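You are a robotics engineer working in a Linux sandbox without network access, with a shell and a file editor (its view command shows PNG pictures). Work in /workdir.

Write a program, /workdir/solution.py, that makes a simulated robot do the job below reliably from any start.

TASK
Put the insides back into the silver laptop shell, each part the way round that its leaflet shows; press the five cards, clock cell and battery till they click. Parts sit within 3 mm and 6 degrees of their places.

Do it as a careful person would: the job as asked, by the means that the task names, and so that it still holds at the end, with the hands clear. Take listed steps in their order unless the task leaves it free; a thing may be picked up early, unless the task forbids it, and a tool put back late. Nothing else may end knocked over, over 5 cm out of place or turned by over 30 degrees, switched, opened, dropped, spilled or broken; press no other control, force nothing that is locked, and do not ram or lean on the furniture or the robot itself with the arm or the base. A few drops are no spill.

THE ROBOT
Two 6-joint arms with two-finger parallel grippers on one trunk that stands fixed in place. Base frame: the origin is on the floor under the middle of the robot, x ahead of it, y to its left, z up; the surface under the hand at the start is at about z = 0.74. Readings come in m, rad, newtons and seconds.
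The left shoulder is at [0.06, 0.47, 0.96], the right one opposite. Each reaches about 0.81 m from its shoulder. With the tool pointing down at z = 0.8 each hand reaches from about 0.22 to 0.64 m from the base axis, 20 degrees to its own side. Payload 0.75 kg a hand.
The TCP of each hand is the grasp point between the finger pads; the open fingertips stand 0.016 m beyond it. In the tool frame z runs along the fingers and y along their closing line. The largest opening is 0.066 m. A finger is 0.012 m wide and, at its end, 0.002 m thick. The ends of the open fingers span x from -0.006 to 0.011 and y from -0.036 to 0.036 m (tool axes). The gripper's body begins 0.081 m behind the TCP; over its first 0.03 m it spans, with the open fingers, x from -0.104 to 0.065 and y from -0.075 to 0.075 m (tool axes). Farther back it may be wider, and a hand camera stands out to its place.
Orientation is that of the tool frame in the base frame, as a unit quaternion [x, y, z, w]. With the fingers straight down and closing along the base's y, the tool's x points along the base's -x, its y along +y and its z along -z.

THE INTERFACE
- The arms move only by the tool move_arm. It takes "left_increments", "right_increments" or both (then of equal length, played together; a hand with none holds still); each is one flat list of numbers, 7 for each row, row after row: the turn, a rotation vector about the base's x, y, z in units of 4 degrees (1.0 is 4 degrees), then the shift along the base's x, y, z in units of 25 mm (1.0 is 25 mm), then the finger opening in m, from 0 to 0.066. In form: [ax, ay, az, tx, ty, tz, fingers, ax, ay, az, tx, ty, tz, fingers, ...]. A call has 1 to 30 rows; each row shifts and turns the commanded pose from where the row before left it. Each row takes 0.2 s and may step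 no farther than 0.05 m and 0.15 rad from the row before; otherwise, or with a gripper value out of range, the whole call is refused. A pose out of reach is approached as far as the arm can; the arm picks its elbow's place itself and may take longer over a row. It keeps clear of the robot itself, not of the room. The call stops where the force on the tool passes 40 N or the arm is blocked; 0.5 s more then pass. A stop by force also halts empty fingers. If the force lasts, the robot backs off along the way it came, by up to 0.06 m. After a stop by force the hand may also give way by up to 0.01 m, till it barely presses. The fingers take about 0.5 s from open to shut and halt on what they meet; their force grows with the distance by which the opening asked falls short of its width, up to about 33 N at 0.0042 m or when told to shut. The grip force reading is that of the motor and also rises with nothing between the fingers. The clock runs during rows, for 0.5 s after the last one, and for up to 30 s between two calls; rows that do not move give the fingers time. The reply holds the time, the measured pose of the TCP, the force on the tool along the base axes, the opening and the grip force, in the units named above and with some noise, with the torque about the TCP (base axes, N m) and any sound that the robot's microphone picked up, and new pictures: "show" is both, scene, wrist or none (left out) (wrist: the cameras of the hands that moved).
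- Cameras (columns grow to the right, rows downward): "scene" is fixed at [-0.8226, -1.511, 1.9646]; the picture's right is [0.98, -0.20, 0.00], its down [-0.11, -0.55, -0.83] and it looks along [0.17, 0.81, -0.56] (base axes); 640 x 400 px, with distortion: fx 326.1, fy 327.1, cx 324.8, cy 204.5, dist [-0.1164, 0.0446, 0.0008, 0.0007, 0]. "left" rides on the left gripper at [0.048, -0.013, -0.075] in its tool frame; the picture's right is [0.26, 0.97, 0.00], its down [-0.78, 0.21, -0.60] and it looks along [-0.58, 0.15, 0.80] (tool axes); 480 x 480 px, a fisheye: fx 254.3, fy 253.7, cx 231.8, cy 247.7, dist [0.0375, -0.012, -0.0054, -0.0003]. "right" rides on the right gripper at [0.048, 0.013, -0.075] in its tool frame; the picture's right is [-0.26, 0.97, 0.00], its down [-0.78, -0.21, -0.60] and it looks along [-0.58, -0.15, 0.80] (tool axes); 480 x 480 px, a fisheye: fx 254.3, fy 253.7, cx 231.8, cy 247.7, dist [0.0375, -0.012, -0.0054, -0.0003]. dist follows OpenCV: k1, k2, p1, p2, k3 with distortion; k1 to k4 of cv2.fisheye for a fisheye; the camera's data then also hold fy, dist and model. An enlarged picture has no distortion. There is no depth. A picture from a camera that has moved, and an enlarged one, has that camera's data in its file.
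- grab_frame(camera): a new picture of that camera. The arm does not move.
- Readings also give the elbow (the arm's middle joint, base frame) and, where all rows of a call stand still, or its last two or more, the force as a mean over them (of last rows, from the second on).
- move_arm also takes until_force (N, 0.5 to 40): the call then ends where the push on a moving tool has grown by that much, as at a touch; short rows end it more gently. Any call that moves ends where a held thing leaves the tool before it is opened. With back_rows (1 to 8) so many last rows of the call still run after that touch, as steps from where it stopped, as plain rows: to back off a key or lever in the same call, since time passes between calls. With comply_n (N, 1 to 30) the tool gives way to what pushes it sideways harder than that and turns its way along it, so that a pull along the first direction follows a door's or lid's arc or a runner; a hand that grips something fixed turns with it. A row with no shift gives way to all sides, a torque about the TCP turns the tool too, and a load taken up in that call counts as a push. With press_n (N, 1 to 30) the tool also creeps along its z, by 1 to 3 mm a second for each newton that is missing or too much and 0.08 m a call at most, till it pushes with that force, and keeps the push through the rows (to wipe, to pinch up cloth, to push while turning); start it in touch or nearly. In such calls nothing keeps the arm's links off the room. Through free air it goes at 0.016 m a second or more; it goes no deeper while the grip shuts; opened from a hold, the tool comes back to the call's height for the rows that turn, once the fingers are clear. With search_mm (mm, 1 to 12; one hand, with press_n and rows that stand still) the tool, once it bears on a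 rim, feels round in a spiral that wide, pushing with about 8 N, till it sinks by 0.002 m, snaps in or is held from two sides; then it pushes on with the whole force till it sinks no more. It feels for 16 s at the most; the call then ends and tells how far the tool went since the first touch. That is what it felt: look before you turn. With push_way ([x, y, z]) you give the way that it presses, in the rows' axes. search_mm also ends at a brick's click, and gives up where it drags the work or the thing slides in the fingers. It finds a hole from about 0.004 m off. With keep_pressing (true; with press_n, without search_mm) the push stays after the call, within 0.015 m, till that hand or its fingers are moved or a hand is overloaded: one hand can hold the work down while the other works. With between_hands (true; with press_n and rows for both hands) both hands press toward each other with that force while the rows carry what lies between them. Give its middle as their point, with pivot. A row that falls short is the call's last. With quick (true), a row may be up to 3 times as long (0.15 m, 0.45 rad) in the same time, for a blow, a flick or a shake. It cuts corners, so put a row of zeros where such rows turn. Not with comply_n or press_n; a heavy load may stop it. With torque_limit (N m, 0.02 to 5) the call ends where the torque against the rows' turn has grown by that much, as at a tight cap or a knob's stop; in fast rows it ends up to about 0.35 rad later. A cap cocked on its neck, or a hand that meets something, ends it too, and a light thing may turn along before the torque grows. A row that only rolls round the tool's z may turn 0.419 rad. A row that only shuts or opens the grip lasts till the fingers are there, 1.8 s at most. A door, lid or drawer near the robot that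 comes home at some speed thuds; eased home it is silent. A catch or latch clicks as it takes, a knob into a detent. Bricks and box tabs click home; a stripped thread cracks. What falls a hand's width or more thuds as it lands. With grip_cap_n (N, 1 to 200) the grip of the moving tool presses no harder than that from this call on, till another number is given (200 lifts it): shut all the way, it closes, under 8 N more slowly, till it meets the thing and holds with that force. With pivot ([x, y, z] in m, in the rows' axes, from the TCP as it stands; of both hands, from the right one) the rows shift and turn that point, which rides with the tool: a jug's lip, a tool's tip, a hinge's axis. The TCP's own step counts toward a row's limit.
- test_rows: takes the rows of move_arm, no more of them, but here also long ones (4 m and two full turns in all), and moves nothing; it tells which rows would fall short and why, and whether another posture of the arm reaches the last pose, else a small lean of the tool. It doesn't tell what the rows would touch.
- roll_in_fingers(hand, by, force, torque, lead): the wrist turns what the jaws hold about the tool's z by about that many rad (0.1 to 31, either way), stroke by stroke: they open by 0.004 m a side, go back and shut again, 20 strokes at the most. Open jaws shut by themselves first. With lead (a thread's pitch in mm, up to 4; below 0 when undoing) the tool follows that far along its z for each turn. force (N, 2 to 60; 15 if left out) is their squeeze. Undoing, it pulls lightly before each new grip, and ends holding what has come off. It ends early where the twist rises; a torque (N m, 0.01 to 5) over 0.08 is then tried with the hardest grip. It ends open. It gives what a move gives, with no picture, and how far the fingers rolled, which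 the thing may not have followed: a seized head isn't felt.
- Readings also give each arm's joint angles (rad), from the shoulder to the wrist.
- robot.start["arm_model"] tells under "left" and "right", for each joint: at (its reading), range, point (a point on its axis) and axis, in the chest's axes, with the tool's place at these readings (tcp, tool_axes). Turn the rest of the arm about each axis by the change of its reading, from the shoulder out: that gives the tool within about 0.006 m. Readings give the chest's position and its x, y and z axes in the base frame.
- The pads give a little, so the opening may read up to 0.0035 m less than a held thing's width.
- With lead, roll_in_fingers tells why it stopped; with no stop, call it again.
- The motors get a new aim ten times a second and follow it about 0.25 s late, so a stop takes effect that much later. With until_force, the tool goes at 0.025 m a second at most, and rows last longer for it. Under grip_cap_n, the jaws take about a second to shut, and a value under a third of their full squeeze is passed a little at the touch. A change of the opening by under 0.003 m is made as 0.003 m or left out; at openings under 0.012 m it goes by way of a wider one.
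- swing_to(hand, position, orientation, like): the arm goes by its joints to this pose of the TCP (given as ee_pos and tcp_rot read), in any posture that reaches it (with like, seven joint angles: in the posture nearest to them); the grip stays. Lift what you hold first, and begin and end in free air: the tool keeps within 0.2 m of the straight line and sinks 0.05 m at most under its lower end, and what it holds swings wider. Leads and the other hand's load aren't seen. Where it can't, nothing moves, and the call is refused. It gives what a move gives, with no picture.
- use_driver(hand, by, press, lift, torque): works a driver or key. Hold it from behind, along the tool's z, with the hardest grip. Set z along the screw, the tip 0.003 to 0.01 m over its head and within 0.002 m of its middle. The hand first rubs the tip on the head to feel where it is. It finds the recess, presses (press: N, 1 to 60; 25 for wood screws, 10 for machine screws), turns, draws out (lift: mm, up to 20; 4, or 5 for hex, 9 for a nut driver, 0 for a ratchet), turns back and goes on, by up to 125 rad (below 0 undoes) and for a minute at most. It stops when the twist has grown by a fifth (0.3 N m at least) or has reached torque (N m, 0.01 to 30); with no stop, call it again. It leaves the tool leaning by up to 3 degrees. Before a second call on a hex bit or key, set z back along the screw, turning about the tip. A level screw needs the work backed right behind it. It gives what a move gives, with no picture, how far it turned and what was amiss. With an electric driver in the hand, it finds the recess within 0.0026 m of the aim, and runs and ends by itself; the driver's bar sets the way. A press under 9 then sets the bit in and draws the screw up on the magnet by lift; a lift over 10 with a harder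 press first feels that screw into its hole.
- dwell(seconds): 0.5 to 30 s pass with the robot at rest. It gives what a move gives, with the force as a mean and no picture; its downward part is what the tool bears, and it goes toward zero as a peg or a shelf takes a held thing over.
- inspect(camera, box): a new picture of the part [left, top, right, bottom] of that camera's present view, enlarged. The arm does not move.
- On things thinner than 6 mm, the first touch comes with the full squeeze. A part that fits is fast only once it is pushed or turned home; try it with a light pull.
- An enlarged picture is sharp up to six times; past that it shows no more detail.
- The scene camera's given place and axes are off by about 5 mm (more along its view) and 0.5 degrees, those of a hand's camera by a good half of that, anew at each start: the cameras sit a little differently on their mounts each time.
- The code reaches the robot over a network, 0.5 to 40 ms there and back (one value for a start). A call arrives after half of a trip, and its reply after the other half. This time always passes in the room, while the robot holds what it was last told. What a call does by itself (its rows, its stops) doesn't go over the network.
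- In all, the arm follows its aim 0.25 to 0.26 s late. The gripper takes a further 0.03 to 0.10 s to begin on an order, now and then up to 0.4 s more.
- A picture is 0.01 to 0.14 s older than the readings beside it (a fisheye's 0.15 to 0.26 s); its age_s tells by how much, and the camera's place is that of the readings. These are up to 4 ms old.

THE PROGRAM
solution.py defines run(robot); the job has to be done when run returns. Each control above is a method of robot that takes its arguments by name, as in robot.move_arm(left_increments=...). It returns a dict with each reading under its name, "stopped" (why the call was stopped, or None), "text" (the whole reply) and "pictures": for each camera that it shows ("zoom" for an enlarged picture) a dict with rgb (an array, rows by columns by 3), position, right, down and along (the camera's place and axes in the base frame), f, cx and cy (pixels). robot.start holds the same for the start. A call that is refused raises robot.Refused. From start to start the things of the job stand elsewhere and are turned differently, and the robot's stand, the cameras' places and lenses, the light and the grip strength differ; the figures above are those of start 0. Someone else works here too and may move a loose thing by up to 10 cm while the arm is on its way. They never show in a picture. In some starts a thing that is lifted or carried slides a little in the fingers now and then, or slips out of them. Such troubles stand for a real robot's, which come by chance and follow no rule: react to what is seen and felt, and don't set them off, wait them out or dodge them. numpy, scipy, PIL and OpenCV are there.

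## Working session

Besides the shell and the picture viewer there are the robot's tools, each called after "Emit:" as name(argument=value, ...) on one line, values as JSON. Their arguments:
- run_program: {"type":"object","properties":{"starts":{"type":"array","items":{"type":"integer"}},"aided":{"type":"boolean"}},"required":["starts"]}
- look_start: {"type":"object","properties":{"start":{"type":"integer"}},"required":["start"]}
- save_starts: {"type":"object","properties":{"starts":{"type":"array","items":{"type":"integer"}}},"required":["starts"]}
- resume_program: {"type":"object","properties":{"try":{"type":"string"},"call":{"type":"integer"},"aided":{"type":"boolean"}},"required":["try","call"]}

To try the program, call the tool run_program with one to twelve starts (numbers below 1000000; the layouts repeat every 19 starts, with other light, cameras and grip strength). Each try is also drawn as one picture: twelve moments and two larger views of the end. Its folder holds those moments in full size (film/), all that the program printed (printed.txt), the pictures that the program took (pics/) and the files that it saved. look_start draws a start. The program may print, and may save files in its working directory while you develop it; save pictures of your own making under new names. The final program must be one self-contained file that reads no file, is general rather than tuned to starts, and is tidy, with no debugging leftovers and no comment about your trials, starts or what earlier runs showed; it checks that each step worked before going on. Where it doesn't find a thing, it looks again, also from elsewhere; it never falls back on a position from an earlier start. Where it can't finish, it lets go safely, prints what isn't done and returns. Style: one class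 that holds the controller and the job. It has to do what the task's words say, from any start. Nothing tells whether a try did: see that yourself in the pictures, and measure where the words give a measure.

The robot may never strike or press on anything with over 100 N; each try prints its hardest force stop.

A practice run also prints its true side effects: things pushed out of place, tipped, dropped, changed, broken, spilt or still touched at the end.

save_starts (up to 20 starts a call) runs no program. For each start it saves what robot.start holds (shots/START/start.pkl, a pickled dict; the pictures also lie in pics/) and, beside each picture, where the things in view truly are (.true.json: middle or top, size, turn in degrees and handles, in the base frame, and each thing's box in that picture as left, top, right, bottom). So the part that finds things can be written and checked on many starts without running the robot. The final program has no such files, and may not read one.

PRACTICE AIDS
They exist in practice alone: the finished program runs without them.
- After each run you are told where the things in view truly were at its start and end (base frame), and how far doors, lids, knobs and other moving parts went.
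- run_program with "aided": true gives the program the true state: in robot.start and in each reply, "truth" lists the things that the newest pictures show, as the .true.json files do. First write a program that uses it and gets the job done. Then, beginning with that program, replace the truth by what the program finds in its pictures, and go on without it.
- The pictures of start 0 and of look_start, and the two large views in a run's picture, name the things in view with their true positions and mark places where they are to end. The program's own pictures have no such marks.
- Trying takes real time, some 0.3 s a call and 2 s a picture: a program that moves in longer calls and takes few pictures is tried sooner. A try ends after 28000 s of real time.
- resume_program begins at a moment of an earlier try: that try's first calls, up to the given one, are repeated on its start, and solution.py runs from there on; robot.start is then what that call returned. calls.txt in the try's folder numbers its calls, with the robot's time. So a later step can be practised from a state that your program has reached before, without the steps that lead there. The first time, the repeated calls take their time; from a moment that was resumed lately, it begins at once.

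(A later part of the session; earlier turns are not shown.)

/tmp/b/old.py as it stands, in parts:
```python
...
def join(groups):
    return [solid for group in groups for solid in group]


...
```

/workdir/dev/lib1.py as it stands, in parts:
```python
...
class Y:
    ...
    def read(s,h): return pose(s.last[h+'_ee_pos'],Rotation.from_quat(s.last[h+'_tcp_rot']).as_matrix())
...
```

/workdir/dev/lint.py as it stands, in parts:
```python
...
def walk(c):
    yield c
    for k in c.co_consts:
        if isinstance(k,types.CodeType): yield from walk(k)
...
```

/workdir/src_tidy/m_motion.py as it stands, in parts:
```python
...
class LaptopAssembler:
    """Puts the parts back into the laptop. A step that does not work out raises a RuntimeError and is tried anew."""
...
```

```bash
cd /workdir && cat > /tmp/show.py <<'EOF'
import ast,sys
src=open('/tmp/b/old.py').read();L=src.split('\n');t=ast.parse(src)
for name in sys.argv[1:]:
    for fn in ast.walk(t):
        if isinstance(fn,ast.FunctionDef) and fn.name==name: print('\n'.join(L[fn.lineno-1:fn.end_lineno]));print()
EOF
python3 /tmp/show.py backward lower allowed follow_shell examine glimpses salvage locate hinges_swapped giving route pick tip_over deliver fetch put_aside make_room clear_place let_go run
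```

```text
def backward(hand, tool, near=None):
    """Joint angles of one or many tool poses, with the wrist bent down (or as at `near`); NaN beyond reach."""
    x, y, z = np.moveaxis(tool[..., :3, 3] - HAND * tool[..., :3, 2] - SHOULDER[hand], -1, 0)
    bend = (x * x + y * y + z * z - UPPER_ARM ** 2 - FOREARM ** 2) / (2 * UPPER_ARM * FOREARM)
    bend = np.arccos(np.where(np.abs(bend) <= 1, bend, np.nan))
    waist = np.arctan2(y, x)
    upper = np.arctan2(np.hypot(x, y), z) - np.arctan2(FOREARM * np.sin(bend), UPPER_ARM + FOREARM * np.cos(bend))
    along = np.stack([np.sin(upper + bend) * np.cos(waist), np.sin(upper + bend) * np.sin(waist), np.cos(upper + bend)], -1)
    across = np.stack([-np.sin(waist), np.cos(waist), 0 * waist], -1)
    rest = np.stack([along, across, np.cross(along, across)], -2) @ tool[..., :3, :3] @ FLANGE.T
    q = np.stack([waist, upper - CRANK, bend + CRANK, np.arctan2(rest[..., 1, 0], -rest[..., 2, 0]),
                  np.arccos(np.clip(rest[..., 0, 0], -1, 1)), np.arctan2(rest[..., 0, 1], rest[..., 0, 2])], -1)
    if near is not None and abs(wrap(q[3] - near[3])) > np.pi / 2 and q[4] + near[4] < .8:
        q[3:] = wrap(q[3] + np.pi), -q[4], wrap(q[5] + np.pi)
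    return q

    def lower(self, hand, goal, stop, rim, touch):
        """Lets the hand down to a height over a goal, or till it touches, and gives the height reached.
        It is lined up with the goal by the time that it passes the height of a rim."""
        patience = 5
        for _ in range(40):
            miss, steps = self.steering(hand, goal)
            height = -miss[2]
            if height < stop + .4 * MM or self.bearing(hand) > touch:
                break
            sink = min(height - stop, max(1.1 * MM, (height - (rim if height > rim - 1.5 * MM else max(stop, 0))) / 2))
            sink = min(sink, 3 * MM) if self.held[hand] else sink
            if height < rim - 1.5 * MM and self.held[hand]:
                miss *= 0
            elif patience and rim < height < rim + 2.5 * MM and norm(miss[:2]) + .02 * abs(miss[3]) > .45 * MM:
                sink, patience = 0, patience - 1
            self.send(hand, [self.aim[hand] + steps @ (miss * (.7, .7, 0, .7) - (0, 0, sink, 0))] * 3, {})
            if "robot's body" in self.reading['text']:
                self.barred.append(self.tip(hand))
                raise RuntimeError('the arm would meet the robot')
        return height

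    def allowed(self, hand, tips, margin=.02):
        """Whether the arm reaches poses with its gripper clear of the table and of the robot's own stand."""
        free = self.headroom(hand, tips) > 0
        for tip in self.barred:
            free &= (norm((tips - tip)[..., :3, 3]) > .04) | (norm(norm((tips - tip)[..., :3, :3])) > .3)
        lowest = (tips[..., 2, :3] @ BODY.T).min(-1) + tips[..., 2, 3]
        return free & (lowest > self.table + .022) & (leeway(self.solve(hand, tips)) > margin)

    def follow_shell(self, point):
        """Measures the shell near a point; where it has moved far, finds it anew."""
        try:
            self.register(self.shell, self.look(point, .24))
        except RuntimeError:
            before = self.shell.pose
            view = self.look(before[:3, 3], .46)
            for _, x, y, yaw in search('shell', survey(view, view.point, .36, .003), 3):
                self.update(self.shell, flat(x, y, 0, wrap(2 * (yaw - yaw_of(before))) / 2) @ pose(UP * self.table, before[:3, :3]))
                with suppress(RuntimeError):
                    self.register(self.shell, view)
                    return
            self.update(self.shell, before)

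    def examine(self, part, wish=None):
        """Takes a close look at a part where it is thought to be; gives the view if it is there."""
        views = self.masked([self.look(self.middle(part), self.span(part) + .12 * bool(part.lying), wish=wish)], part)
        if part.lying and self.recognise(part.lying.kind, part.lying.pose, views, .012, refit).quality > .7:
            self.flatten(part, part.lying.pose)
        if 'cell' in part.kind:
            (score, *centre, _), = circles(views[0], self.middle(part), .03, 1)
            if score < .65:
                return None
            part.pose = flat(*centre, part.pose[2, 3])
        found = self.recognise(part.kind, part.pose, views, .012 if part.kind in PLATES else .005, refit)
        if part.lying:
            ground = self.surface(found.pose[:3, 3], part)
            if abs(ground - found.pose[2, 3]) > 2 * MM:
                found = self.recognise(part.kind, flat(*found.pose[:2, 3], ground, yaw_of(found.pose)), views, .005, refit)
            there = found.quality > .65
        elif part.kind in FALLEN:
            there = found.quality > .6 and not face_up(views[0], self.recognise(FALLEN[part.kind], found.pose, views, .003))
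        else:
            doubted = 'fallen ' + part.kind in FALLEN and part.kind in self.dropped
            there = face_up(views[0], found) if doubted else found.quality > .55
        if there:
            self.reshape(part, found.kind)
            self.update(part, found.pose)
            return views[0]

    def glimpses(self, part):
        """Ever wider sets of views to seek a part in, beginning with none at all."""
        if part.pose is not None:
            x, y = part.pose[:2, 3]
            yield []
            for size in (.22, .38) if part.kind in self.dropped and self.span(part) < .12 else (.38,):
                yield [self.overview(x, y, size)]
        yield self.sweep()

    def salvage(self, part, views):
        """Seeks a part as lying on its back or side; if it does, takes one step toward righting it and says so."""
        kind = part.kind
        try:
            self.reshape(part, 'fallen ' + kind)
            if not self.sight(part, views):
                return False
            self.fetch(part)
            return True
        finally:
            self.reshape(part, kind)

    def locate(self, part, turns=6):
        """Finds a part: where it was last seen, else round about there, else anywhere on the table. Rights it if need be."""
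        if part.lying and part.misses < 3 and (self.examine(part) or self.examine(part, (60, 10))):
            return
        if part.lying:
            self.flatten(part, part.lying.pose)
        for views in self.glimpses(part):
            if self.sight(part, views):
                return
            if turns and part.kind in self.dropped and 'fallen ' + part.kind in FALLEN and self.salvage(part, views):
                return self.locate(part, turns - 1)
        part.pose = None
        self.dropped.add(part.kind)
        raise RuntimeError('it was not found')

    def giving(self, part, home, options):
        """The cost by hand and grip of putting a part in its place. A fallen one is to be tipped over instead, which takes
        a grip that leans far back, best at the end that goes up; the jack always goes over toward its own x."""
        if part.kind not in FALLEN:
            return self.efforts(part, part.base.pose @ home, options)
        back = options.tips[:, :3, 0]
        able = (back[:, 2] > .38) & ((back[:, 0] < -.5) | (FALLEN[part.kind] != 'jack'))
        return np.tile(np.where(able, 7 - 12 * back[:, 2] + 40 * (back * options.tips[:, :3, 3]).sum(1), np.inf), (2, 1))

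    def route(self, part, options, taking, away=None):
        """The cheapest next leg of a part's way: a hand, a grip, and the place to put it down at (None for its own).
        With `away` it is only to be put aside, far from that point."""
        rough, homes = options.rough[0], [part.home @ flat(0, 0, 0, yaw * DEG) for yaw in EQUAL_TURNS.get(part.kind, [0])]
        thin = FALLEN.get(part.kind, part.kind) in THIN
        aside, towed, detour = rough or away is not None, rough and part.kind in TOWING, 6 if thin else 3
        costs = taking + np.array([self.giving(part, home, options) for home in homes]) + (np.inf if aside else 0)
        turned, hand, grip = np.unravel_index(costs.argmin(), costs.shape)
        best = SimpleNamespace(cost=costs.min(), hand=HANDS[hand], grip=grip, relay=None, home=homes[turned])
        places = [] if best.cost < detour + 2 else self.tow_places(part) if towed else self.free_places(part)
        if away is not None:
            far = norm(places[:, :3, 3] - away) > max(ROOM, norm(part.pose[:3, 3] - away) + .1)
            places = places[far & (places[:, 2, 3] < self.table + .002)]
        if len(places):
            later = grips(part.kind)
            giving = np.min([self.giving(part, home, later) for home in homes], 0)
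            giving = np.minimum(giving, 8 if aside and np.isfinite(giving).any() else np.inf) + later.costs
            hopes = np.concatenate([(self.strains(some, options) + taking).min((1, 2)) + (self.strains(some, later) + giving).min((1, 2))
                                    for some in np.array_split(places, len(places) // 40 + 1)])
            for count, index in enumerate(np.argsort(hopes)[:300]):
                if hopes[index] + detour >= best.cost or count > 20 and best.relay is not None:
                    break
                place = places[index]
                costs = taking + self.efforts(part, shifted(place, UP * 1.5 * MM * thin), options)
                for midway in self.tow_path(part, place) if towed else ():
                    costs = costs + self.efforts(part, midway, options) / 100
                cost = costs.min() + (self.efforts(part, place, later) + giving).min() + detour
                if cost < best.cost:
                    hand, grip = np.unravel_index(costs.argmin(), costs.shape)
                    best = SimpleNamespace(cost=cost, hand=HANDS[hand], grip=grip, relay=place)
        best.tip, best.width, best.rough, best.towed = options.tips[best.grip], options.widths[best.grip], rough, towed
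        return best

    def pick(self, part, leg):
        hand = leg.hand
        gaps = np.minimum(leg.width + MM * np.array([14, 10, 7, 5, 3.5]), WIDEST)
        rooms = clearance(apply(part.pose @ leg.tip, np.array([gripper(gap) for gap in gaps])) + UP * 2 * MM, self.things(part), 1.5 * MM)
        opening = AROUND_PLATE if part.lying else max(gaps[rooms.argmax()], .012)
        depth = min(corners(part.solids)[:, 2].max() - leg.tip[2, 3], .014)
        self.travel(hand, shifted(part.pose @ leg.tip, UP * (depth + .014)), opening=opening, wait=3)
        view = self.snapshot(hand, self.middle(part), self.span(part))
        found = refit(part.solids, part.pose, self.masked([view], part), doubts(part.kind, .003, .002, .02, .04))
        if found.quality > (.35 if part.lying else .5):
            self.update(part, found.pose)
        elif not leg.rough:
            raise RuntimeError('it has moved')
        goal = part.pose @ leg.tip
        touch = self.hover(hand, shifted(goal, UP * max(depth + .003, .006)))
        stop = -2.5 * MM * min(2, part.misses + (part.kind in (*CARDS, *FALLEN) and part.pose[2, 3] < self.table + PEDESTAL - 3 * MM))
        height = self.lower(hand, goal, stop, depth if opening < leg.width + .006 else -2 * MM, touch)
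        if not stop - MM < height < 2.5 * MM:
            self.hop(hand, goal, 3 * MM)
            self.lower(hand, goal, stop, -2 * MM, touch)
        gap = self.pinch(hand, part)
        least = min(pinch[3] for pinch in PINCHES[part.kind]) * MM if leg.rough else leg.width
        if not max(.002, least - .008) < gap < leg.width + .005:
            part.misses += 1
            self.release(hand, opening)
            raise RuntimeError('the fingers missed it')
        part.misses = 0
        place = inverse(self.tip(hand)) @ part.pose
        place[1, 3] = inverse(leg.tip)[1, 3]
        self.held[hand], part.placed = SimpleNamespace(part=part, place=place, width=min(leg.width, gap + .0035), seen=False), False

    def tip_over(self, hand):
        """Turns the held part on toward its proper side and lets go of it as low as the hand can get over free mat."""
        hold, start = self.held[hand], self.tip(hand)
        turned = pose(rotation=tool_axes(0, (76 if 'jack' in hold.part.kind else 112) * DEG - np.arcsin(start[2, 0])))
        turned[2, 3] = max(.013 - apply(turned, BODY)[:, 2].min(), .003 - self.bulk(hand, turned)[:, 2].min())
        places = self.free_places(hold.part)
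        places = places[places[:, 2, 3] < self.table + .002]
        tips = places @ turned
        costs = (self.strain(hand, flat(0, 0, .01) @ tips, True) + 5 * norm((tips - start)[:, :3, 3])
                 - 150 * clearance(places[:, None, :3, 3] - UP * .1, self.things(), self.span(hold.part) / 2 + .02))
        best = next((index for index in np.argsort(costs)[:np.isfinite(costs).sum()]
                     if clearance(self.bulk(hand, tips[index:index + 1]), self.things())[0] > .008), None)
        if best is None:
            raise RuntimeError('there is no room to turn it over')
        self.travel(hand, shifted(tips[best], UP * .008))
        self.move(hand, tips[best], pace=.002, wait=2)
        self.release(hand, hold.width + .014)
        hold.part.pose = flat(*hold.part.pose[:2, 3], self.table, yaw_of(places[best]))

    def deliver(self, part, leg, away):
        """Puts the held part in its place or, failing that, somewhere better; tells whether it got there."""
        hand, hold = leg.hand, self.held[leg.hand]
        if leg.towed:
            self.move(hand, *flat(0, 0, .004) @ self.tow_path(part, leg.relay) @ inverse(hold.place), pace=.008)
            self.release(hand)
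            return True
        self.move(hand, shifted(self.tip(hand), UP * .02), pace=.005)
        if part.kind in FALLEN and leg.relay is None:
            self.tip_over(hand)
            return True
        if not leg.rough and part.kind not in FALLEN:
            self.measure_hold(hand)
            options = ways(part.kind, [shifted(inverse(hold.place), UP * .9 * MM)], [hold.width], [0])
            leg = self.route(part, options, np.where(np.array(HANDS) == hand, 0, np.inf)[:, None], away)
        if np.isfinite(leg.cost) and leg.relay is None:
            self.insert(hand, leg.home)
            return self.inspect(part)
        self.put_down(hand, part.pose if leg.relay is None else leg.relay)
        return leg.relay is not None

    def fetch(self, part, away=None):
        """One leg of a part's way. A grip with which that does not work out is shunned from then on."""
        leg = self.plan(part, away)
        if not leg:
            if away is not None:
                raise RuntimeError('the %s is in its way' % part.kind)
            return self.make_room(part)
        part.shunned.append(leg.tip)
        self.pick(part, leg)
        if self.deliver(part, leg, away):
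            part.shunned.pop()

    def put_aside(self, part, point):
        self.locate(part)
        if part.kind not in PINCHES:
            raise RuntimeError('the %s is in its way' % part.kind)
        self.fetch(part, point)

    def make_room(self, part):
        """Puts aside the loose part that lies nearest to one that is hemmed in."""
        point = part.pose[:3, 3]
        others = [other for other in self.loose(part) if other.kind in PINCHES and norm(other.pose[:3, 3] - point) < ROOM + .1]
        if not others:
            raise RuntimeError('there is no way to bring it to its place')
        self.put_aside(min(others, key=lambda other: norm(other.pose[:3, 3] - point)), point)

    def clear_place(self, part):
        """Puts aside the loose parts that lie where one belongs."""
        own = part.lying or part
        home = part.base.pose @ own.home
        for other in self.loose(part):
            if clearance(apply(home, footprint(own.solids))[None] - UP * .02, [other])[0] < -2 * MM:
                self.put_aside(other, home[:3, 3])

    def let_go(self):
        """Puts down whatever is held, where it was taken from, and lifts the hands."""
        for hand in HANDS:
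            with suppress(*self.troubles):
                if self.held[hand]:
                    self.put_down(hand, self.held[hand].part.pose)
            with suppress(*self.troubles):
                if self.held[hand]:
                    self.release(hand)
                elif self.tip(hand)[2, 3] < self.table + .04:
                    self.withdraw(hand)

def run(robot):
    LaptopAssembler(robot).run()

    def run(self):
        """The tall hinges are easily knocked out, so they wait till all else is in."""
        try:
            self.calibrate()
            self.assemble([part for part in self.parts if part.kind != 'hinge'], 3)
            self.assemble(self.parts, 3)
        except self.troubles as trouble:
            print('The work broke off: %s.' % trouble)
        self.let_go()
        for hand in HANDS:
            with suppress(*self.troubles):
                self.travel(hand, PARKED[hand], opening=WIDEST)
        for part in self.parts:
            if not self.done(part):
                print('Not done: the %s (%s).' % (part.kind, part.trouble))
```

```bash
cd /workdir && grep -n "^STEPS" -B4 -A40 src/b_models.py; cat > dev/high.py <<'EOF'
_pushing=LaptopAssembler.pushing
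def pushing(self,part,side,places,heights=None):
    if part.kind=='drive' and heights and len(heights)>1: return None
    return _pushing(self,part,side,places,heights)
LaptopAssembler.pushing=pushing
EOF
bash dev/mk.sh dev/dbg.py dev/job.py dev/high.py dev/full1.py; python3 -c "
for s in (109,128,102,114,115,119,104,113): print(s,s%19)"
```

```text
220-
221-# ---------------------------------------------------------------------------------------------------------------------
222-# The leaflet's steps: each part, what it sits on, and its place there (x, y, z in mm, turn in degrees).
223-
224:STEPS = (
225-    ('blower', 'shell', -128, 31.8, 4, 0),
226-    ('jack', 'shell', 136.6, -108.2, 4, 0),
227-    ('board', 'shell', -22.5, -25.3, 7.8, 0),
228-    ('chip', 'board', -35.5, 57.4, 5.6, 0),
229-    ('pipe', 'board', -91.5, 57.4, -2, 0),
230-    ('memory', 'board', 49.8, 47.5, 5.1, 0),
231-    ('memory', 'board', 49.8, -40.8, 5.1, 0),
232-    ('cell', 'board', 2.7, -63, 4.5, 0),
233-    ('modem', 'board', -41.5, -63, 5.1, 0),
234-    ('radio', 'board', -41.5, -16.8, 5.1, 0),
235-    ('storage', 'board', 6.7, 57.4, 5.1, 0),
236-    ('port', 'shell', 164, -92.1, 4, 0),
237-    ('reader', 'shell', 92, -92.1, 4, 0),
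238-    ('caddy', 'shell', -143, -66.2, 4, 0),
239-    ('drive', 'shell', 120.7, 1.9, 4, 180),
240-    ('speaker', 'shell', -122, 96, 4, 0),
241-    ('speaker', 'shell', 122, 96, 4, 0),
242-    ('battery', 'shell', 0, 94.8, 4, 0),
243-    ('hinge', 'shell', -161, 96.1, 9.8, 180),
244-    ('hinge', 'shell', 161, 96.1, 9.8, 0))
245-CARDS = ('memory', 'storage', 'modem', 'radio')
246-THIN = (*CARDS, 'chip', 'cell')
247-CLICKING = (*CARDS, 'cell', 'battery')
248-UNDER = {**dict.fromkeys(THIN, ['board']), 'pipe': ['blower', 'chip']}
249-
250-
251-# ---------------------------------------------------------------------------------------------------------------------
252-# The gripper, in the frame of the point between its fingertips, and the ways to pinch the parts.
253-
254-WIDEST = .066
255-FINGER = MM * np.array([(5, .2, 0), (-5, .2, 0), (5, 2, 0), (-5, 2, 0),
256-                        (-40, 9, -95), (-40, 46, -95), (23, 9, -95), (23, 46, -95)])
257-BODY = MM * np.array([*product(np.linspace(-107, 62, 7), np.linspace(-75, 75, 5), (-97, -127))])
258-
259-# Where to pinch each part: x, y, the closing line's direction, the width there, the fingertips' height, and a cost.
260-PINCHES = {
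261-    'blower': ([(0, y, 0, 60, 3, abs(y) / 20) for y in (-10, 0, 10)]
262-               + [(x, 0, 90, 60, 3, abs(x) / 20) for x in (-10, 0, 10)]),
263-    'jack': [(0, 0, 0, 12, 6.5, 0), (0, 0, 90, 16, 6.5, .2)],
264-    'board': [(0, 0, 0, 26, 5, 0), (0, 0, 90, 26, 5, 0)],
2611 solution.py
109 14
128 14
102 7
114 0
115 1
119 5
104 9
113 18
```

Emit:
run_program(starts=[109,128,102,114,115,104,113], aided=true)

```text
start 109: the program ran to its end; ended at 3219 s after 1801 calls; force stops 0; side effects: none; picture: runs/065_start109/film.png
truly, at the start (base frame, m): silver laptop shell middle [0.432, -0.032, 0.749], turned -90.0 degrees; blue main board middle [0.322, 0.279, 0.748], turned -89.0 degrees; black blower middle [0.233, 0.424, 0.745], turned 159.0 degrees; disk caddy middle [0.351, 0.476, 0.745], turned 139.0 degrees; slim disc drive middle [0.321, -0.359, 0.747], turned -88.0 degrees; card reader middle [0.287, -0.474, 0.744], turned -90.0 degrees; small port board middle [0.22, -0.419, 0.744], turned 177.0 degrees; yellow charging jack middle [0.446, -0.522, 0.747], turned 15.0 degrees; small speaker middle [0.702, 0.376, 0.746], turned -73.0 degrees; left lid hinge middle [0.617, 0.198, 0.766], turned 89.0 degrees; small speaker middle [0.609, -0.274, 0.746], turned -174.0 degrees; copper heat pipe middle [0.576, 0.288, 0.751], turned 169.0 degrees; dual core chip middle [0.531, -0.458, 0.755], turned 0.0 degrees; long battery block middle [0.609, -0.012, 0.749], turned 81.0 degrees; memory card middle [0.531, -0.262, 0.754], turned -90.0 degrees; memory card middle [0.531, -0.327, 0.754], turned 90.0 degrees
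truly, at the end (base frame, m): silver laptop shell middle [0.435, -0.025, 0.749], turned -91.0 degrees; blue main board middle [0.41, -0.003, 0.756], turned -91.0 degrees; black blower middle [0.468, 0.102, 0.749], turned -91.0 degrees; disk caddy middle [0.37, 0.118, 0.749], turned -91.0 degrees; slim disc drive middle [0.435, -0.159, 0.754], turned -90.0 degrees; card reader middle [0.342, -0.116, 0.748], turned -91.0 degrees; small port board middle [0.341, -0.188, 0.748], turned -91.0 degrees; yellow charging jack middle [0.325, -0.16, 0.751], turned -91.0 degrees; small speaker middle [0.532, 0.096, 0.75], turned -90.0 degrees; left lid hinge middle [0.617, 0.198, 0.766], turned 89.0 degrees; small speaker middle [0.529, -0.148, 0.75], turned 89.0 degrees; right lid hinge middle [0.609, 0.399, 0.766], turned -106.0 degrees; copper heat pipe middle [0.468, 0.086, 0.752], turned -91.0 degrees; long battery block middle [0.53, -0.026, 0.753], turned -91.0 degrees; memory card middle [0.51, -0.225, 0.746], turned -90.0 degrees; radio card middle [0.394, 0.039, 0.754], turned -91.0 degrees
WATCHDOG
t=3219 NOT DONE: [('memory', 'there is no way to bring it to its place'), ('drive', 'the memory is in its way'), ('hinge', 'its turn did not come'), ('hinge', 'its turn did not come')]

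start 128: the program ran to its end; ended at 2519 s after 1386 calls; force stops 2, the hardest at 40 N; side effects: none; picture: runs/065_start128/film.png
truly, at the start (base frame, m): silver laptop shell middle [0.432, -0.032, 0.749], turned -90.0 degrees; blue main board middle [0.322, 0.279, 0.748], turned -89.0 degrees; black blower middle [0.233, 0.424, 0.745], turned 159.0 degrees; disk caddy middle [0.351, 0.476, 0.745], turned 139.0 degrees; slim disc drive middle [0.321, -0.359, 0.747], turned -88.0 degrees; card reader middle [0.288, -0.474, 0.744], turned -90.0 degrees; small port board middle [0.22, -0.419, 0.744], turned 177.0 degrees; yellow charging jack middle [0.446, -0.522, 0.747], turned 15.0 degrees; small speaker middle [0.702, 0.376, 0.746], turned -73.0 degrees; left lid hinge middle [0.617, 0.198, 0.766], turned 89.0 degrees; small speaker middle [0.61, -0.274, 0.746], turned -174.0 degrees; right lid hinge middle [0.609, 0.399, 0.766], turned -106.0 degrees; copper heat pipe middle [0.576, 0.288, 0.751], turned 169.0 degrees; dual core chip middle [0.531, -0.458, 0.755], turned 0.0 degrees; long battery block middle [0.609, -0.012, 0.749], turned 81.0 degrees; memory card middle [0.531, -0.262, 0.754], turned -90.0 degrees
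truly, at the end (base frame, m): silver laptop shell middle [0.429, -0.034, 0.749], turned -92.0 degrees; blue main board middle [0.404, -0.011, 0.756], turned -92.0 degrees; black blower middle [0.465, 0.092, 0.749], turned -91.0 degrees; disk caddy middle [0.368, 0.111, 0.749], turned -92.0 degrees; slim disc drive middle [0.427, -0.156, 0.751], turned -92.0 degrees; card reader middle [0.333, -0.123, 0.748], turned -92.0 degrees; small port board middle [0.331, -0.195, 0.748], turned -92.0 degrees; yellow charging jack middle [0.316, -0.167, 0.751], turned -92.0 degrees; small speaker middle [0.53, 0.084, 0.75], turned -92.0 degrees; left lid hinge middle [0.531, 0.122, 0.776], turned -92.0 degrees; small speaker middle [0.52, -0.16, 0.75], turned 88.0 degrees; right lid hinge middle [0.518, -0.199, 0.776], turned -93.0 degrees; copper heat pipe middle [0.465, 0.075, 0.752], turned -92.0 degrees; dual core chip middle [0.463, 0.021, 0.753], turned -92.0 degrees; long battery block middle [0.524, -0.038, 0.753], turned -92.0 degrees; memory card middle [0.362, -0.059, 0.754], turned -92.0 degrees
t=2519 NOT DONE: []

start 102: the program ran to its end; ended at 2381 s after 1209 calls; force stops 0; side effects: none; picture: runs/065_start102/film.png
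truly, at the start (base frame, m): silver laptop shell middle [0.392, 0.04, 0.749], turned -90.0 degrees; blue main board middle [0.297, 0.33, 0.748], turned -96.0 degrees; black blower middle [0.275, 0.501, 0.745], turned 60.0 degrees; disk caddy middle [0.383, 0.51, 0.745], turned 6.0 degrees; slim disc drive middle [0.276, -0.223, 0.747], turned 1.0 degrees; card reader middle [0.349, -0.382, 0.744], turned -30.0 degrees; small port board middle [0.332, -0.456, 0.744], turned -95.0 degrees; yellow charging jack middle [0.268, -0.429, 0.747], turned 93.0 degrees; small speaker middle [0.708, 0.312, 0.746], turned 66.0 degrees; left lid hinge middle [0.649, 0.466, 0.766], turned -122.0 degrees; small speaker middle [0.625, -0.225, 0.746], turned -72.0 degrees; right lid hinge middle [0.626, 0.322, 0.766], turned 2.0 degrees; copper heat pipe middle [0.516, 0.317, 0.746], turned -72.0 degrees; dual core chip middle [0.531, -0.408, 0.755], turned 0.0 degrees; long battery block middle [0.592, -0.043, 0.749], turned 109.0 degrees; memory card middle [0.531, -0.212, 0.754], turned -90.0 degrees
truly, at the end (base frame, m): silver laptop shell middle [0.392, 0.043, 0.749], turned -91.0 degrees; blue main board middle [0.367, 0.065, 0.756], turned -91.0 degrees; black blower middle [0.426, 0.169, 0.749], turned -91.0 degrees; disk caddy middle [0.328, 0.186, 0.749], turned -91.0 degrees; slim disc drive middle [0.391, -0.08, 0.751], turned -91.0 degrees; card reader middle [0.298, -0.048, 0.748], turned -91.0 degrees; small port board middle [0.297, -0.12, 0.748], turned -91.0 degrees; yellow charging jack middle [0.281, -0.092, 0.751], turned -91.0 degrees; small speaker middle [0.49, 0.163, 0.75], turned 89.0 degrees; left lid hinge middle [0.49, 0.202, 0.776], turned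 -91.0 degrees; small speaker middle [0.486, -0.081, 0.75], turned -91.0 degrees; right lid hinge middle [0.485, -0.12, 0.776], turned -91.0 degrees; copper heat pipe middle [0.426, 0.153, 0.752], turned -91.0 degrees; long battery block middle [0.487, 0.041, 0.753], turned -91.0 degrees; memory card middle [0.325, 0.016, 0.754], turned -91.0 degrees; memory card middle [0.413, 0.015, 0.754], turned -92.0 degrees
t=2381 NOT DONE: []

start 114: the program ran to its end; ended at 3385 s after 1801 calls; force stops 0; side effects: none; picture: runs/065_start114/film.png
truly, at the start (base frame, m): silver laptop shell middle [0.413, 0.029, 0.749], turned 96.0 degrees; blue main board middle [0.376, 0.353, 0.748], turned -89.0 degrees; black blower middle [0.321, 0.521, 0.745], turned -95.0 degrees; disk caddy middle [0.444, 0.5, 0.745], turned -87.0 degrees; slim disc drive middle [0.39, -0.257, 0.747], turned -90.0 degrees; card reader middle [0.283, -0.407, 0.744], turned 92.0 degrees; small port board middle [0.433, -0.375, 0.744], turned -38.0 degrees; yellow charging jack middle [0.287, -0.315, 0.747], turned -154.0 degrees; small speaker middle [0.588, 0.287, 0.746], turned -88.0 degrees; left lid hinge middle [0.673, 0.413, 0.766], turned -49.0 degrees; small speaker middle [0.616, -0.101, 0.746], turned -66.0 degrees; right lid hinge middle [0.666, 0.35, 0.766], turned 83.0 degrees; copper heat pipe middle [0.56, 0.419, 0.753], turned -86.0 degrees; dual core chip middle [0.657, -0.416, 0.755], turned 5.0 degrees; long battery block middle [0.629, 0.092, 0.749], turned -76.0 degrees; memory card middle [0.639, -0.221, 0.754], turned -85.0 degrees
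truly, at the end (base frame, m): silver laptop shell middle [0.414, 0.027, 0.749], turned 95.0 degrees; blue main board middle [0.441, 0.006, 0.756], turned 95.0 degrees; black blower middle [0.393, -0.104, 0.749], turned 95.0 degrees; disk caddy middle [0.49, -0.111, 0.749], turned 95.0 degrees; slim disc drive middle [0.401, 0.147, 0.751], turned 95.0 degrees; card reader middle [0.498, 0.125, 0.748], turned 95.0 degrees; small port board middle [0.492, 0.197, 0.748], turned 95.0 degrees; yellow charging jack middle [0.51, 0.171, 0.751], turned 95.0 degrees; small speaker middle [0.308, 0.141, 0.75], turned 95.0 degrees; left lid hinge middle [0.331, -0.142, 0.776], turned 95.0 degrees; small speaker middle [0.328, -0.103, 0.75], turned 94.0 degrees; right lid hinge middle [0.305, 0.18, 0.776], turned 95.0 degrees; copper heat pipe middle [0.391, -0.087, 0.752], turned 94.0 degrees; dual core chip middle [0.387, -0.034, 0.753], turned 95.0 degrees; long battery block middle [0.319, 0.019, 0.753], turned 95.0 degrees; memory card middle [0.39, 0.052, 0.754], turned 95.0 degrees
WATCHDOG
t=3385 NOT DONE: [('cell', 'there is no way to bring it to its place')]

start 115: the program ran to its end; ended at 2974 s after 1657 calls; force stops 0; side effects: none; picture: runs/065_start115/film.png
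truly, at the start (base frame, m): silver laptop shell middle [0.458, 0.088, 0.749], turned -91.0 degrees; blue main board middle [0.364, 0.393, 0.748], turned -89.0 degrees; black blower middle [0.284, 0.584, 0.745], turned -66.0 degrees; disk caddy middle [0.399, 0.586, 0.745], turned -6.0 degrees; slim disc drive middle [0.333, -0.215, 0.747], turned -113.0 degrees; card reader middle [0.367, -0.371, 0.744], turned 65.0 degrees; small port board middle [0.279, 0.043, 0.744], turned -32.0 degrees; yellow charging jack middle [0.483, -0.424, 0.747], turned 19.0 degrees; left lid hinge middle [0.637, 0.234, 0.766], turned -125.0 degrees; small speaker middle [0.73, -0.309, 0.746], turned 174.0 degrees; right lid hinge middle [0.777, 0.435, 0.766], turned -67.0 degrees; copper heat pipe middle [0.683, 0.33, 0.743], turned 18.0 degrees; long battery block middle [0.65, 0.07, 0.749], turned -93.0 degrees; memory card middle [0.564, -0.172, 0.754], turned -89.0 degrees; memory card middle [0.565, -0.237, 0.754], turned 91.0 degrees; storage card middle [0.571, -0.299, 0.754], turned -89.0 degrees
truly, at the end (base frame, m): silver laptop shell middle [0.46, 0.111, 0.749], turned -94.0 degrees; blue main board middle [0.436, 0.135, 0.756], turned -94.0 degrees; black blower middle [0.501, 0.236, 0.749], turned -94.0 degrees; disk caddy middle [0.404, 0.258, 0.749], turned -94.0 degrees; slim disc drive middle [0.454, -0.01, 0.751], turned -94.0 degrees; card reader middle [0.362, 0.026, 0.748], turned -94.0 degrees; small port board middle [0.357, -0.046, 0.748], turned -94.0 degrees; yellow charging jack middle [0.343, -0.018, 0.751], turned -94.0 degrees; left lid hinge middle [0.568, 0.265, 0.776], turned -95.0 degrees; small speaker middle [0.548, -0.017, 0.75],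 turned 86.0 degrees; right lid hinge middle [0.545, -0.056, 0.776], turned -94.0 degrees; copper heat pipe middle [0.5, 0.22, 0.752], turned -94.0 degrees; long battery block middle [0.555, 0.105, 0.753], turned -94.0 degrees; memory card middle [0.48, 0.082, 0.754], turned -94.0 degrees; memory card middle [0.392, 0.089, 0.754], turned -94.0 degrees; radio card middle [0.423, 0.178, 0.754], turned -94.0 degrees
t=2974 NOT DONE: []

start 104: the program ran to its end; ended at 2865 s after 1541 calls; force stops 1, the hardest at 45 N; side effects: none; picture: runs/065_start104/film.png
truly, at the start (base frame, m): silver laptop shell middle [0.421, 0.04, 0.749], turned -89.0 degrees; blue main board middle [0.354, 0.369, 0.748], turned -95.0 degrees; black blower middle [0.329, 0.545, 0.745], turned -86.0 degrees; disk caddy middle [0.444, 0.527, 0.745], turned 101.0 degrees; slim disc drive middle [0.316, -0.251, 0.747], turned 165.0 degrees; card reader middle [0.396, -0.404, 0.744], turned -58.0 degrees; small port board middle [0.292, -0.381, 0.744], turned -64.0 degrees; yellow charging jack middle [0.268, -0.084, 0.747], turned -32.0 degrees; small speaker middle [0.712, 0.35, 0.746], turned 12.0 degrees; left lid hinge middle [0.695, 0.496, 0.766], turned 149.0 degrees; small speaker middle [0.605, -0.086, 0.746], turned -115.0 degrees; right lid hinge middle [0.694, 0.422, 0.766], turned 77.0 degrees; copper heat pipe middle [0.586, 0.324, 0.751], turned -59.0 degrees; long battery block middle [0.628, 0.073, 0.749], turned -88.0 degrees; memory card middle [0.677, -0.226, 0.754], turned -96.0 degrees; memory card middle [0.67, -0.291, 0.754], turned 84.0 degrees
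truly, at the end (base frame, m): silver laptop shell middle [0.421, 0.061, 0.749], turned -92.0 degrees; blue main board middle [0.396, 0.083, 0.756], turned -92.0 degrees; black blower middle [0.456, 0.187, 0.749], turned -92.0 degrees; disk caddy middle [0.359, 0.205, 0.749], turned -92.0 degrees; slim disc drive middle [0.419, -0.06, 0.751], turned -92.0 degrees; card reader middle [0.326, -0.029, 0.748], turned -92.0 degrees; small port board middle [0.324, -0.101, 0.748], turned -92.0 degrees; yellow charging jack middle [0.309, -0.073, 0.751], turned -92.0 degrees; small speaker middle [0.52, 0.18, 0.75], turned 89.0 degrees; left lid hinge middle [0.521, 0.219, 0.776], turned -90.0 degrees; small speaker middle [0.513, -0.064, 0.75], turned -92.0 degrees; right lid hinge middle [0.512, -0.103, 0.776], turned -92.0 degrees; copper heat pipe middle [0.455, 0.171, 0.752], turned -92.0 degrees; long battery block middle [0.516, 0.058, 0.753], turned -92.0 degrees; memory card middle [0.442, 0.033, 0.754], turned -92.0 degrees; memory card middle [0.354, 0.035, 0.754], turned -92.0 degrees
t=2865 NOT DONE: []

start 113: the program ran to its end; ended at 2425 s after 1326 calls; force stops 0; side effects: none; picture: runs/065_start113/film.png
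truly, at the start (base frame, m): silver laptop shell middle [0.437, -0.008, 0.749], turned -89.0 degrees; blue main board middle [0.41, 0.281, 0.748], turned -86.0 degrees; black blower middle [0.341, 0.518, 0.745], turned 134.0 degrees; disk caddy middle [0.439, 0.417, 0.745], turned -80.0 degrees; slim disc drive middle [0.342, -0.308, 0.747], turned -80.0 degrees; card reader middle [0.307, -0.44, 0.744], turned -84.0 degrees; small port board middle [0.411, -0.436, 0.744], turned -38.0 degrees; yellow charging jack middle [0.362, -0.505, 0.747], turned 8.0 degrees; small speaker middle [0.649, 0.149, 0.746], turned -56.0 degrees; left lid hinge middle [0.602, 0.208, 0.766], turned -180.0 degrees; small speaker middle [0.695, -0.305, 0.746], turned 38.0 degrees; right lid hinge middle [0.759, 0.328, 0.766], turned 139.0 degrees; copper heat pipe middle [0.644, 0.371, 0.747], turned 119.0 degrees; dual core chip middle [0.607, -0.451, 0.755], turned 8.0 degrees; long battery block middle [0.639, -0.086, 0.749], turned -71.0 degrees; memory card middle [0.581, -0.257, 0.754], turned -82.0 degrees
truly, at the end (base frame, m): silver laptop shell middle [0.436, -0.009, 0.749], turned -90.0 degrees; blue main board middle [0.411, 0.012, 0.756], turned -90.0 degrees; black blower middle [0.467, 0.118, 0.749], turned -89.0 degrees; disk caddy middle [0.37, 0.133, 0.749], turned -90.0 degrees; slim disc drive middle [0.439, -0.131, 0.751], turned -90.0 degrees; card reader middle [0.345, -0.102, 0.748], turned -90.0 degrees; small port board middle [0.345, -0.174, 0.748], turned -90.0 degrees; yellow charging jack middle [0.329, -0.147, 0.751], turned -90.0 degrees; small speaker middle [0.532, 0.113, 0.75], turned 90.0 degrees; left lid hinge middle [0.533, 0.151,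 0.776], turned -90.0 degrees; small speaker middle [0.532, -0.131, 0.75], turned 90.0 degrees; right lid hinge middle [0.534, -0.17, 0.776], turned -89.0 degrees; copper heat pipe middle [0.467, 0.102, 0.752], turned -89.0 degrees; dual core chip middle [0.468, 0.048, 0.753], turned -90.0 degrees; long battery block middle [0.531, -0.009, 0.753], turned -90.0 degrees; memory card middle [0.371, -0.037, 0.754], turned -90.0 degrees
t=2425 NOT DONE: []
```

```bash
cd /workdir && for s in 109 114; do echo == $s; grep -n -e SETBACK -e STOPPED -e 'inspect.*False' -e 'press.*False' -e make_room runs/065_start$s/log.txt | cut -c1-170 | head -70; done
```

```text
== 109
105:201    STOPPED stopped in row 15 (right hand): the held thing left the tool; the commanded pose is now the measured one
106:201   SETBACK in insert it slipped out of the fingers
175:304    STOPPED stopped in row 6 (left hand): the held thing left the tool; the commanded pose is now the measured one
176:304   SETBACK in insert it slipped out of the fingers
228:342    inspect pipe False [1.3 1.0 3.1 | -1.1 -4.6 0.8][1.2 1.0 3.2 | -1.0 -4.4 0.8]
237:351    STOPPED stopped in row 5 (left hand): the held thing left the tool; the commanded pose is now the measured one
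262:373    STOPPED stopped in row 7 (right hand): the held thing left the tool; the commanded pose is now the measured one
263:373   SETBACK in insert it slipped out of the fingers
338:539  > make_room fallen memory
354:561  > make_room fallen memory
376:593  > make_room fallen memory
396:605    STOPPED stopped in row 17 (right hand): the held thing left the tool; the commanded pose is now the measured one
397:605   SETBACK in put_down it slipped out of the fingers
398:605   SETBACK in make_room it slipped out of the fingers
399:605   SETBACK in locate it slipped out of the fingers
400:605   SETBACK in locate it slipped out of the fingers
401:605   SETBACK in locate it slipped out of the fingers
408:611  > make_room fallen memory
424:641  > make_room fallen memory
440:670  > make_room fallen memory
444:672   SETBACK in make_room the battery is in its way
445:672   SETBACK in locate the battery is in its way
446:672   SETBACK in locate the battery is in its way
447:672   SETBACK in locate the battery is in its way
454:678  > make_room fallen memory
458:680   SETBACK in make_room the battery is in its way
459:680   SETBACK in locate the battery is in its way
466:686  > make_room fallen memory
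470:688   SETBACK in make_room the battery is in its way
471:688   SETBACK in locate the battery is in its way
478:694  > make_room fallen memory
482:696   SETBACK in make_room the battery is in its way
483:696   SETBACK in locate the battery is in its way
490:702  > make_room fallen memory
494:704   SETBACK in make_room the battery is in its way
495:704   SETBACK in locate the battery is in its way
600:880   SETBACK in pick it has moved
729:1122   SETBACK in locate it was not found
786:1175    inspect drive False [-19.8 0.6 8.6 | -0.6 6.8 -1.0][-19.8 0.6 8.6 | -0.6 6.8 -1.0]
795:1184    inspect drive False [-14.7 0.7 8.6 | -1.5 6.3 -0.1][-14.7 0.7 8.6 | -1.5 6.3 -0.1]
804:1194    inspect drive False [-14.6 0.7 8.2 | -2.9 4.4 -0.1][-14.6 0.7 8.2 | -2.9 4.4 -0.1]
813:1203    inspect drive False [-14.3 0.4 7.6 | -5.0 2.1 -0.2][-14.3 0.4 7.6 | -5.0 2.1 -0.2]
822:1213    inspect drive False [-14.6 -1.7 8.3 | -4.9 3.1 0.2][-14.6 -1.7 8.3 | -4.9 3.1 0.2]
831:1222    inspect drive False [-13.1 -0.1 8.0 | -4.6 2.6 -0.9][-13.1 -0.1 8.0 | -4.6 2.6 -0.9]
840:1231    inspect drive False [-13.0 -0.1 7.7 | -4.6 2.2 -1.0][-13.0 -0.1 7.7 | -4.6 2.2 -1.0]
849:1240    inspect drive False [-12.9 -0.2 7.6 | -4.8 2.2 -1.0][-12.9 -0.2 7.6 | -4.8 2.2 -1.0]
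858:1249    inspect drive False [-12.9 -0.2 7.8 | -4.7 2.1 -1.0][-12.9 -0.2 7.8 | -4.7 2.1 -1.0]
867:1258    inspect drive False [-13.6 0.1 7.9 | -5.0 2.2 -0.5][-13.6 0.1 7.9 | -5.0 2.2 -0.5]
876:1267    inspect drive False [-13.2 0.1 7.3 | -5.0 1.8 -0.4][-13.2 0.1 7.3 | -5.0 1.8 -0.4]
885:1276    inspect drive False [-13.5 0.1 7.4 | -5.4 1.7 -0.4][-13.5 0.1 7.4 | -5.4 1.7 -0.4]
894:1287    inspect drive False [-14.3 -2.3 7.8 | -5.0 2.7 0.2][-14.3 -2.3 7.8 | -5.0 2.7 0.2]
903:1297    inspect drive False [-14.0 0.0 7.5 | -5.1 2.0 -0.5][-14.0 0.0 7.5 | -5.1 2.0 -0.5]
912:1306    inspect drive False [-13.4 0.2 7.0 | -5.0 1.7 -0.4][-13.4 0.2 7.0 | -5.0 1.7 -0.4]
921:1315    inspect drive False [-13.5 0.1 7.6 | -5.5 1.8 -0.5][-13.5 0.1 7.6 | -5.5 1.8 -0.5]
930:1325    inspect drive False [-14.4 -4.4 8.0 | -3.9 3.3 0.0][-14.4 -4.4 8.0 | -3.9 3.3 0.0]
939:1335    inspect drive False [-14.5 -0.0 7.5 | -5.8 1.9 -0.4][-14.5 -0.0 7.5 | -5.8 1.9 -0.4]
948:1344    inspect drive False [-13.8 0.4 7.4 | -5.7 0.9 0.0][-13.8 0.4 7.4 | -5.7 0.9 0.0]
957:1353    inspect drive False [-13.8 0.2 6.8 | -6.3 0.0 0.1][-13.8 0.2 6.8 | -6.3 0.0 0.1]
966:1362    inspect drive False [-13.8 0.3 6.7 | -6.0 0.2 -0.0][-13.8 0.3 6.7 | -6.0 0.2 -0.0]
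975:1372    inspect drive False [-14.2 -2.4 7.0 | -6.1 0.2 0.2][-14.2 -2.4 7.0 | -6.1 0.2 0.2]
984:1382    inspect drive False [-14.7 0.3 7.1 | -4.3 1.7 -0.3][-14.7 0.3 7.1 | -4.3 1.7 -0.3]
993:1391    inspect drive False [-14.0 0.3 7.3 | -4.6 1.6 0.0][-14.0 0.3 7.3 | -4.6 1.6 0.0]
1002:1400    inspect drive False [-13.9 0.2 7.2 | -4.7 1.4 -0.0][-13.9 0.2 7.2 | -4.7 1.4 -0.0]
1011:1409    inspect drive False [-13.9 0.3 7.0 | -5.1 1.0 0.0][-13.9 0.3 7.0 | -5.1 1.0 0.0]
1020:1418    inspect drive False [-14.0 0.4 7.0 | -4.8 1.5 -0.0][-14.0 0.4 7.0 | -4.8 1.5 -0.0]
1029:1428    inspect drive False [-14.3 -2.9 7.1 | -3.7 3.1 0.1][-14.3 -2.9 7.1 | -3.7 3.1 0.1]
1038:1438    inspect drive False [-15.2 0.3 7.0 | -0.4 5.9 -0.4][-15.2 0.3 7.0 | -0.4 5.9 -0.4]
1177:1683  > make_room memory
1178:1683   SETBACK in make_room there is no way to bring it to its place
1186:1687  > make_room memory
== 114
33:96    STOPPED stopped in row 6 (left hand): the held thing left the tool; the commanded pose is now the measured one
34:96   SETBACK in insert it slipped out of the fingers
322:463    STOPPED stopped in row 30 (right hand): the held thing left the tool; the commanded pose is now the measured one
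323:463   SETBACK in insert it slipped out of the fingers
352:513   SETBACK in locate it was not found
496:776    STOPPED stopped in row 1 (left hand): the held thing left the tool; the commanded pose is now the measured one
693:1025    inspect drive False [-21.3 -0.4 -0.9 | 0.6 0.5 -0.3][-21.3 -0.4 -0.9 | 0.6 0.5 -0.3]
732:1078   SETBACK in pick it has moved
860:1261  > make_room fallen cell
861:1261   SETBACK in make_room there is no way to bring it to its place
862:1261   SETBACK in locate there is no way to bring it to its place
871:1268  > make_room fallen cell
872:1268   SETBACK in make_room there is no way to bring it to its place
873:1268   SETBACK in locate there is no way to bring it to its place
882:1274  > make_room fallen cell
883:1274   SETBACK in make_room there is no way to bring it to its place
884:1274   SETBACK in locate there is no way to bring it to its place
893:1280  > make_room fallen cell
894:1280   SETBACK in make_room there is no way to bring it to its place
895:1280   SETBACK in locate there is no way to bring it to its place
904:1286  > make_room fallen cell
905:1286   SETBACK in make_room there is no way to bring it to its place
906:1286   SETBACK in locate there is no way to bring it to its place
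915:1292  > make_room fallen cell
916:1292   SETBACK in make_room there is no way to bring it to its place
917:1292   SETBACK in locate there is no way to bring it to its place
989:1372  > make_room fallen cell
990:1372   SETBACK in make_room there is no way to bring it to its place
991:1372   SETBACK in locate there is no way to bring it to its place
1000:1379  > make_room fallen cell
1001:1379   SETBACK in make_room there is no way to bring it to its place
1002:1379   SETBACK in locate there is no way to bring it to its place
1011:1385  > make_room fallen cell
1012:1385   SETBACK in make_room there is no way to bring it to its place
1013:1385   SETBACK in locate there is no way to bring it to its place
1022:1391  > make_room fallen cell
1023:1391   SETBACK in make_room there is no way to bring it to its place
1024:1391   SETBACK in locate there is no way to bring it to its place
1033:1397  > make_room fallen cell
1034:1397   SETBACK in make_room there is no way to bring it to its place
1035:1397   SETBACK in locate there is no way to bring it to its place
1044:1403  > make_room fallen cell
1045:1403   SETBACK in make_room there is no way to bring it to its place
1046:1403   SETBACK in locate there is no way to bring it to its place
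1118:1483  > make_room fallen cell
1119:1483   SETBACK in make_room there is no way to bring it to its place
1120:1483   SETBACK in locate there is no way to bring it to its place
1129:1490  > make_room fallen cell
1130:1490   SETBACK in make_room there is no way to bring it to its place
1131:1490   SETBACK in locate there is no way to bring it to its place
1140:1496  > make_room fallen cell
1141:1496   SETBACK in make_room there is no way to bring it to its place
1142:1496   SETBACK in locate there is no way to bring it to its place
1151:1502  > make_room fallen cell
1152:1502   SETBACK in make_room there is no way to bring it to its place
1153:1502   SETBACK in locate there is no way to bring it to its place
1162:1508  > make_room fallen cell
1163:1508   SETBACK in make_room there is no way to bring it to its place
1164:1508   SETBACK in locate there is no way to bring it to its place
1173:1514  > make_room fallen cell
1174:1514   SETBACK in make_room there is no way to bring it to its place
1175:1514   SETBACK in locate there is no way to bring it to its place
1431:1714  > make_room fallen cell
1432:1714   SETBACK in make_room there is no way to bring it to its place
1433:1714   SETBACK in locate there is no way to bring it to its place
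1442:1721  > make_room fallen cell
1443:1721   SETBACK in make_room there is no way to bring it to its place
1444:1721   SETBACK in locate there is no way to bring it to its place
1453:1727  > make_room fallen cell
1454:1727   SETBACK in make_room there is no way to bring it to its place
```

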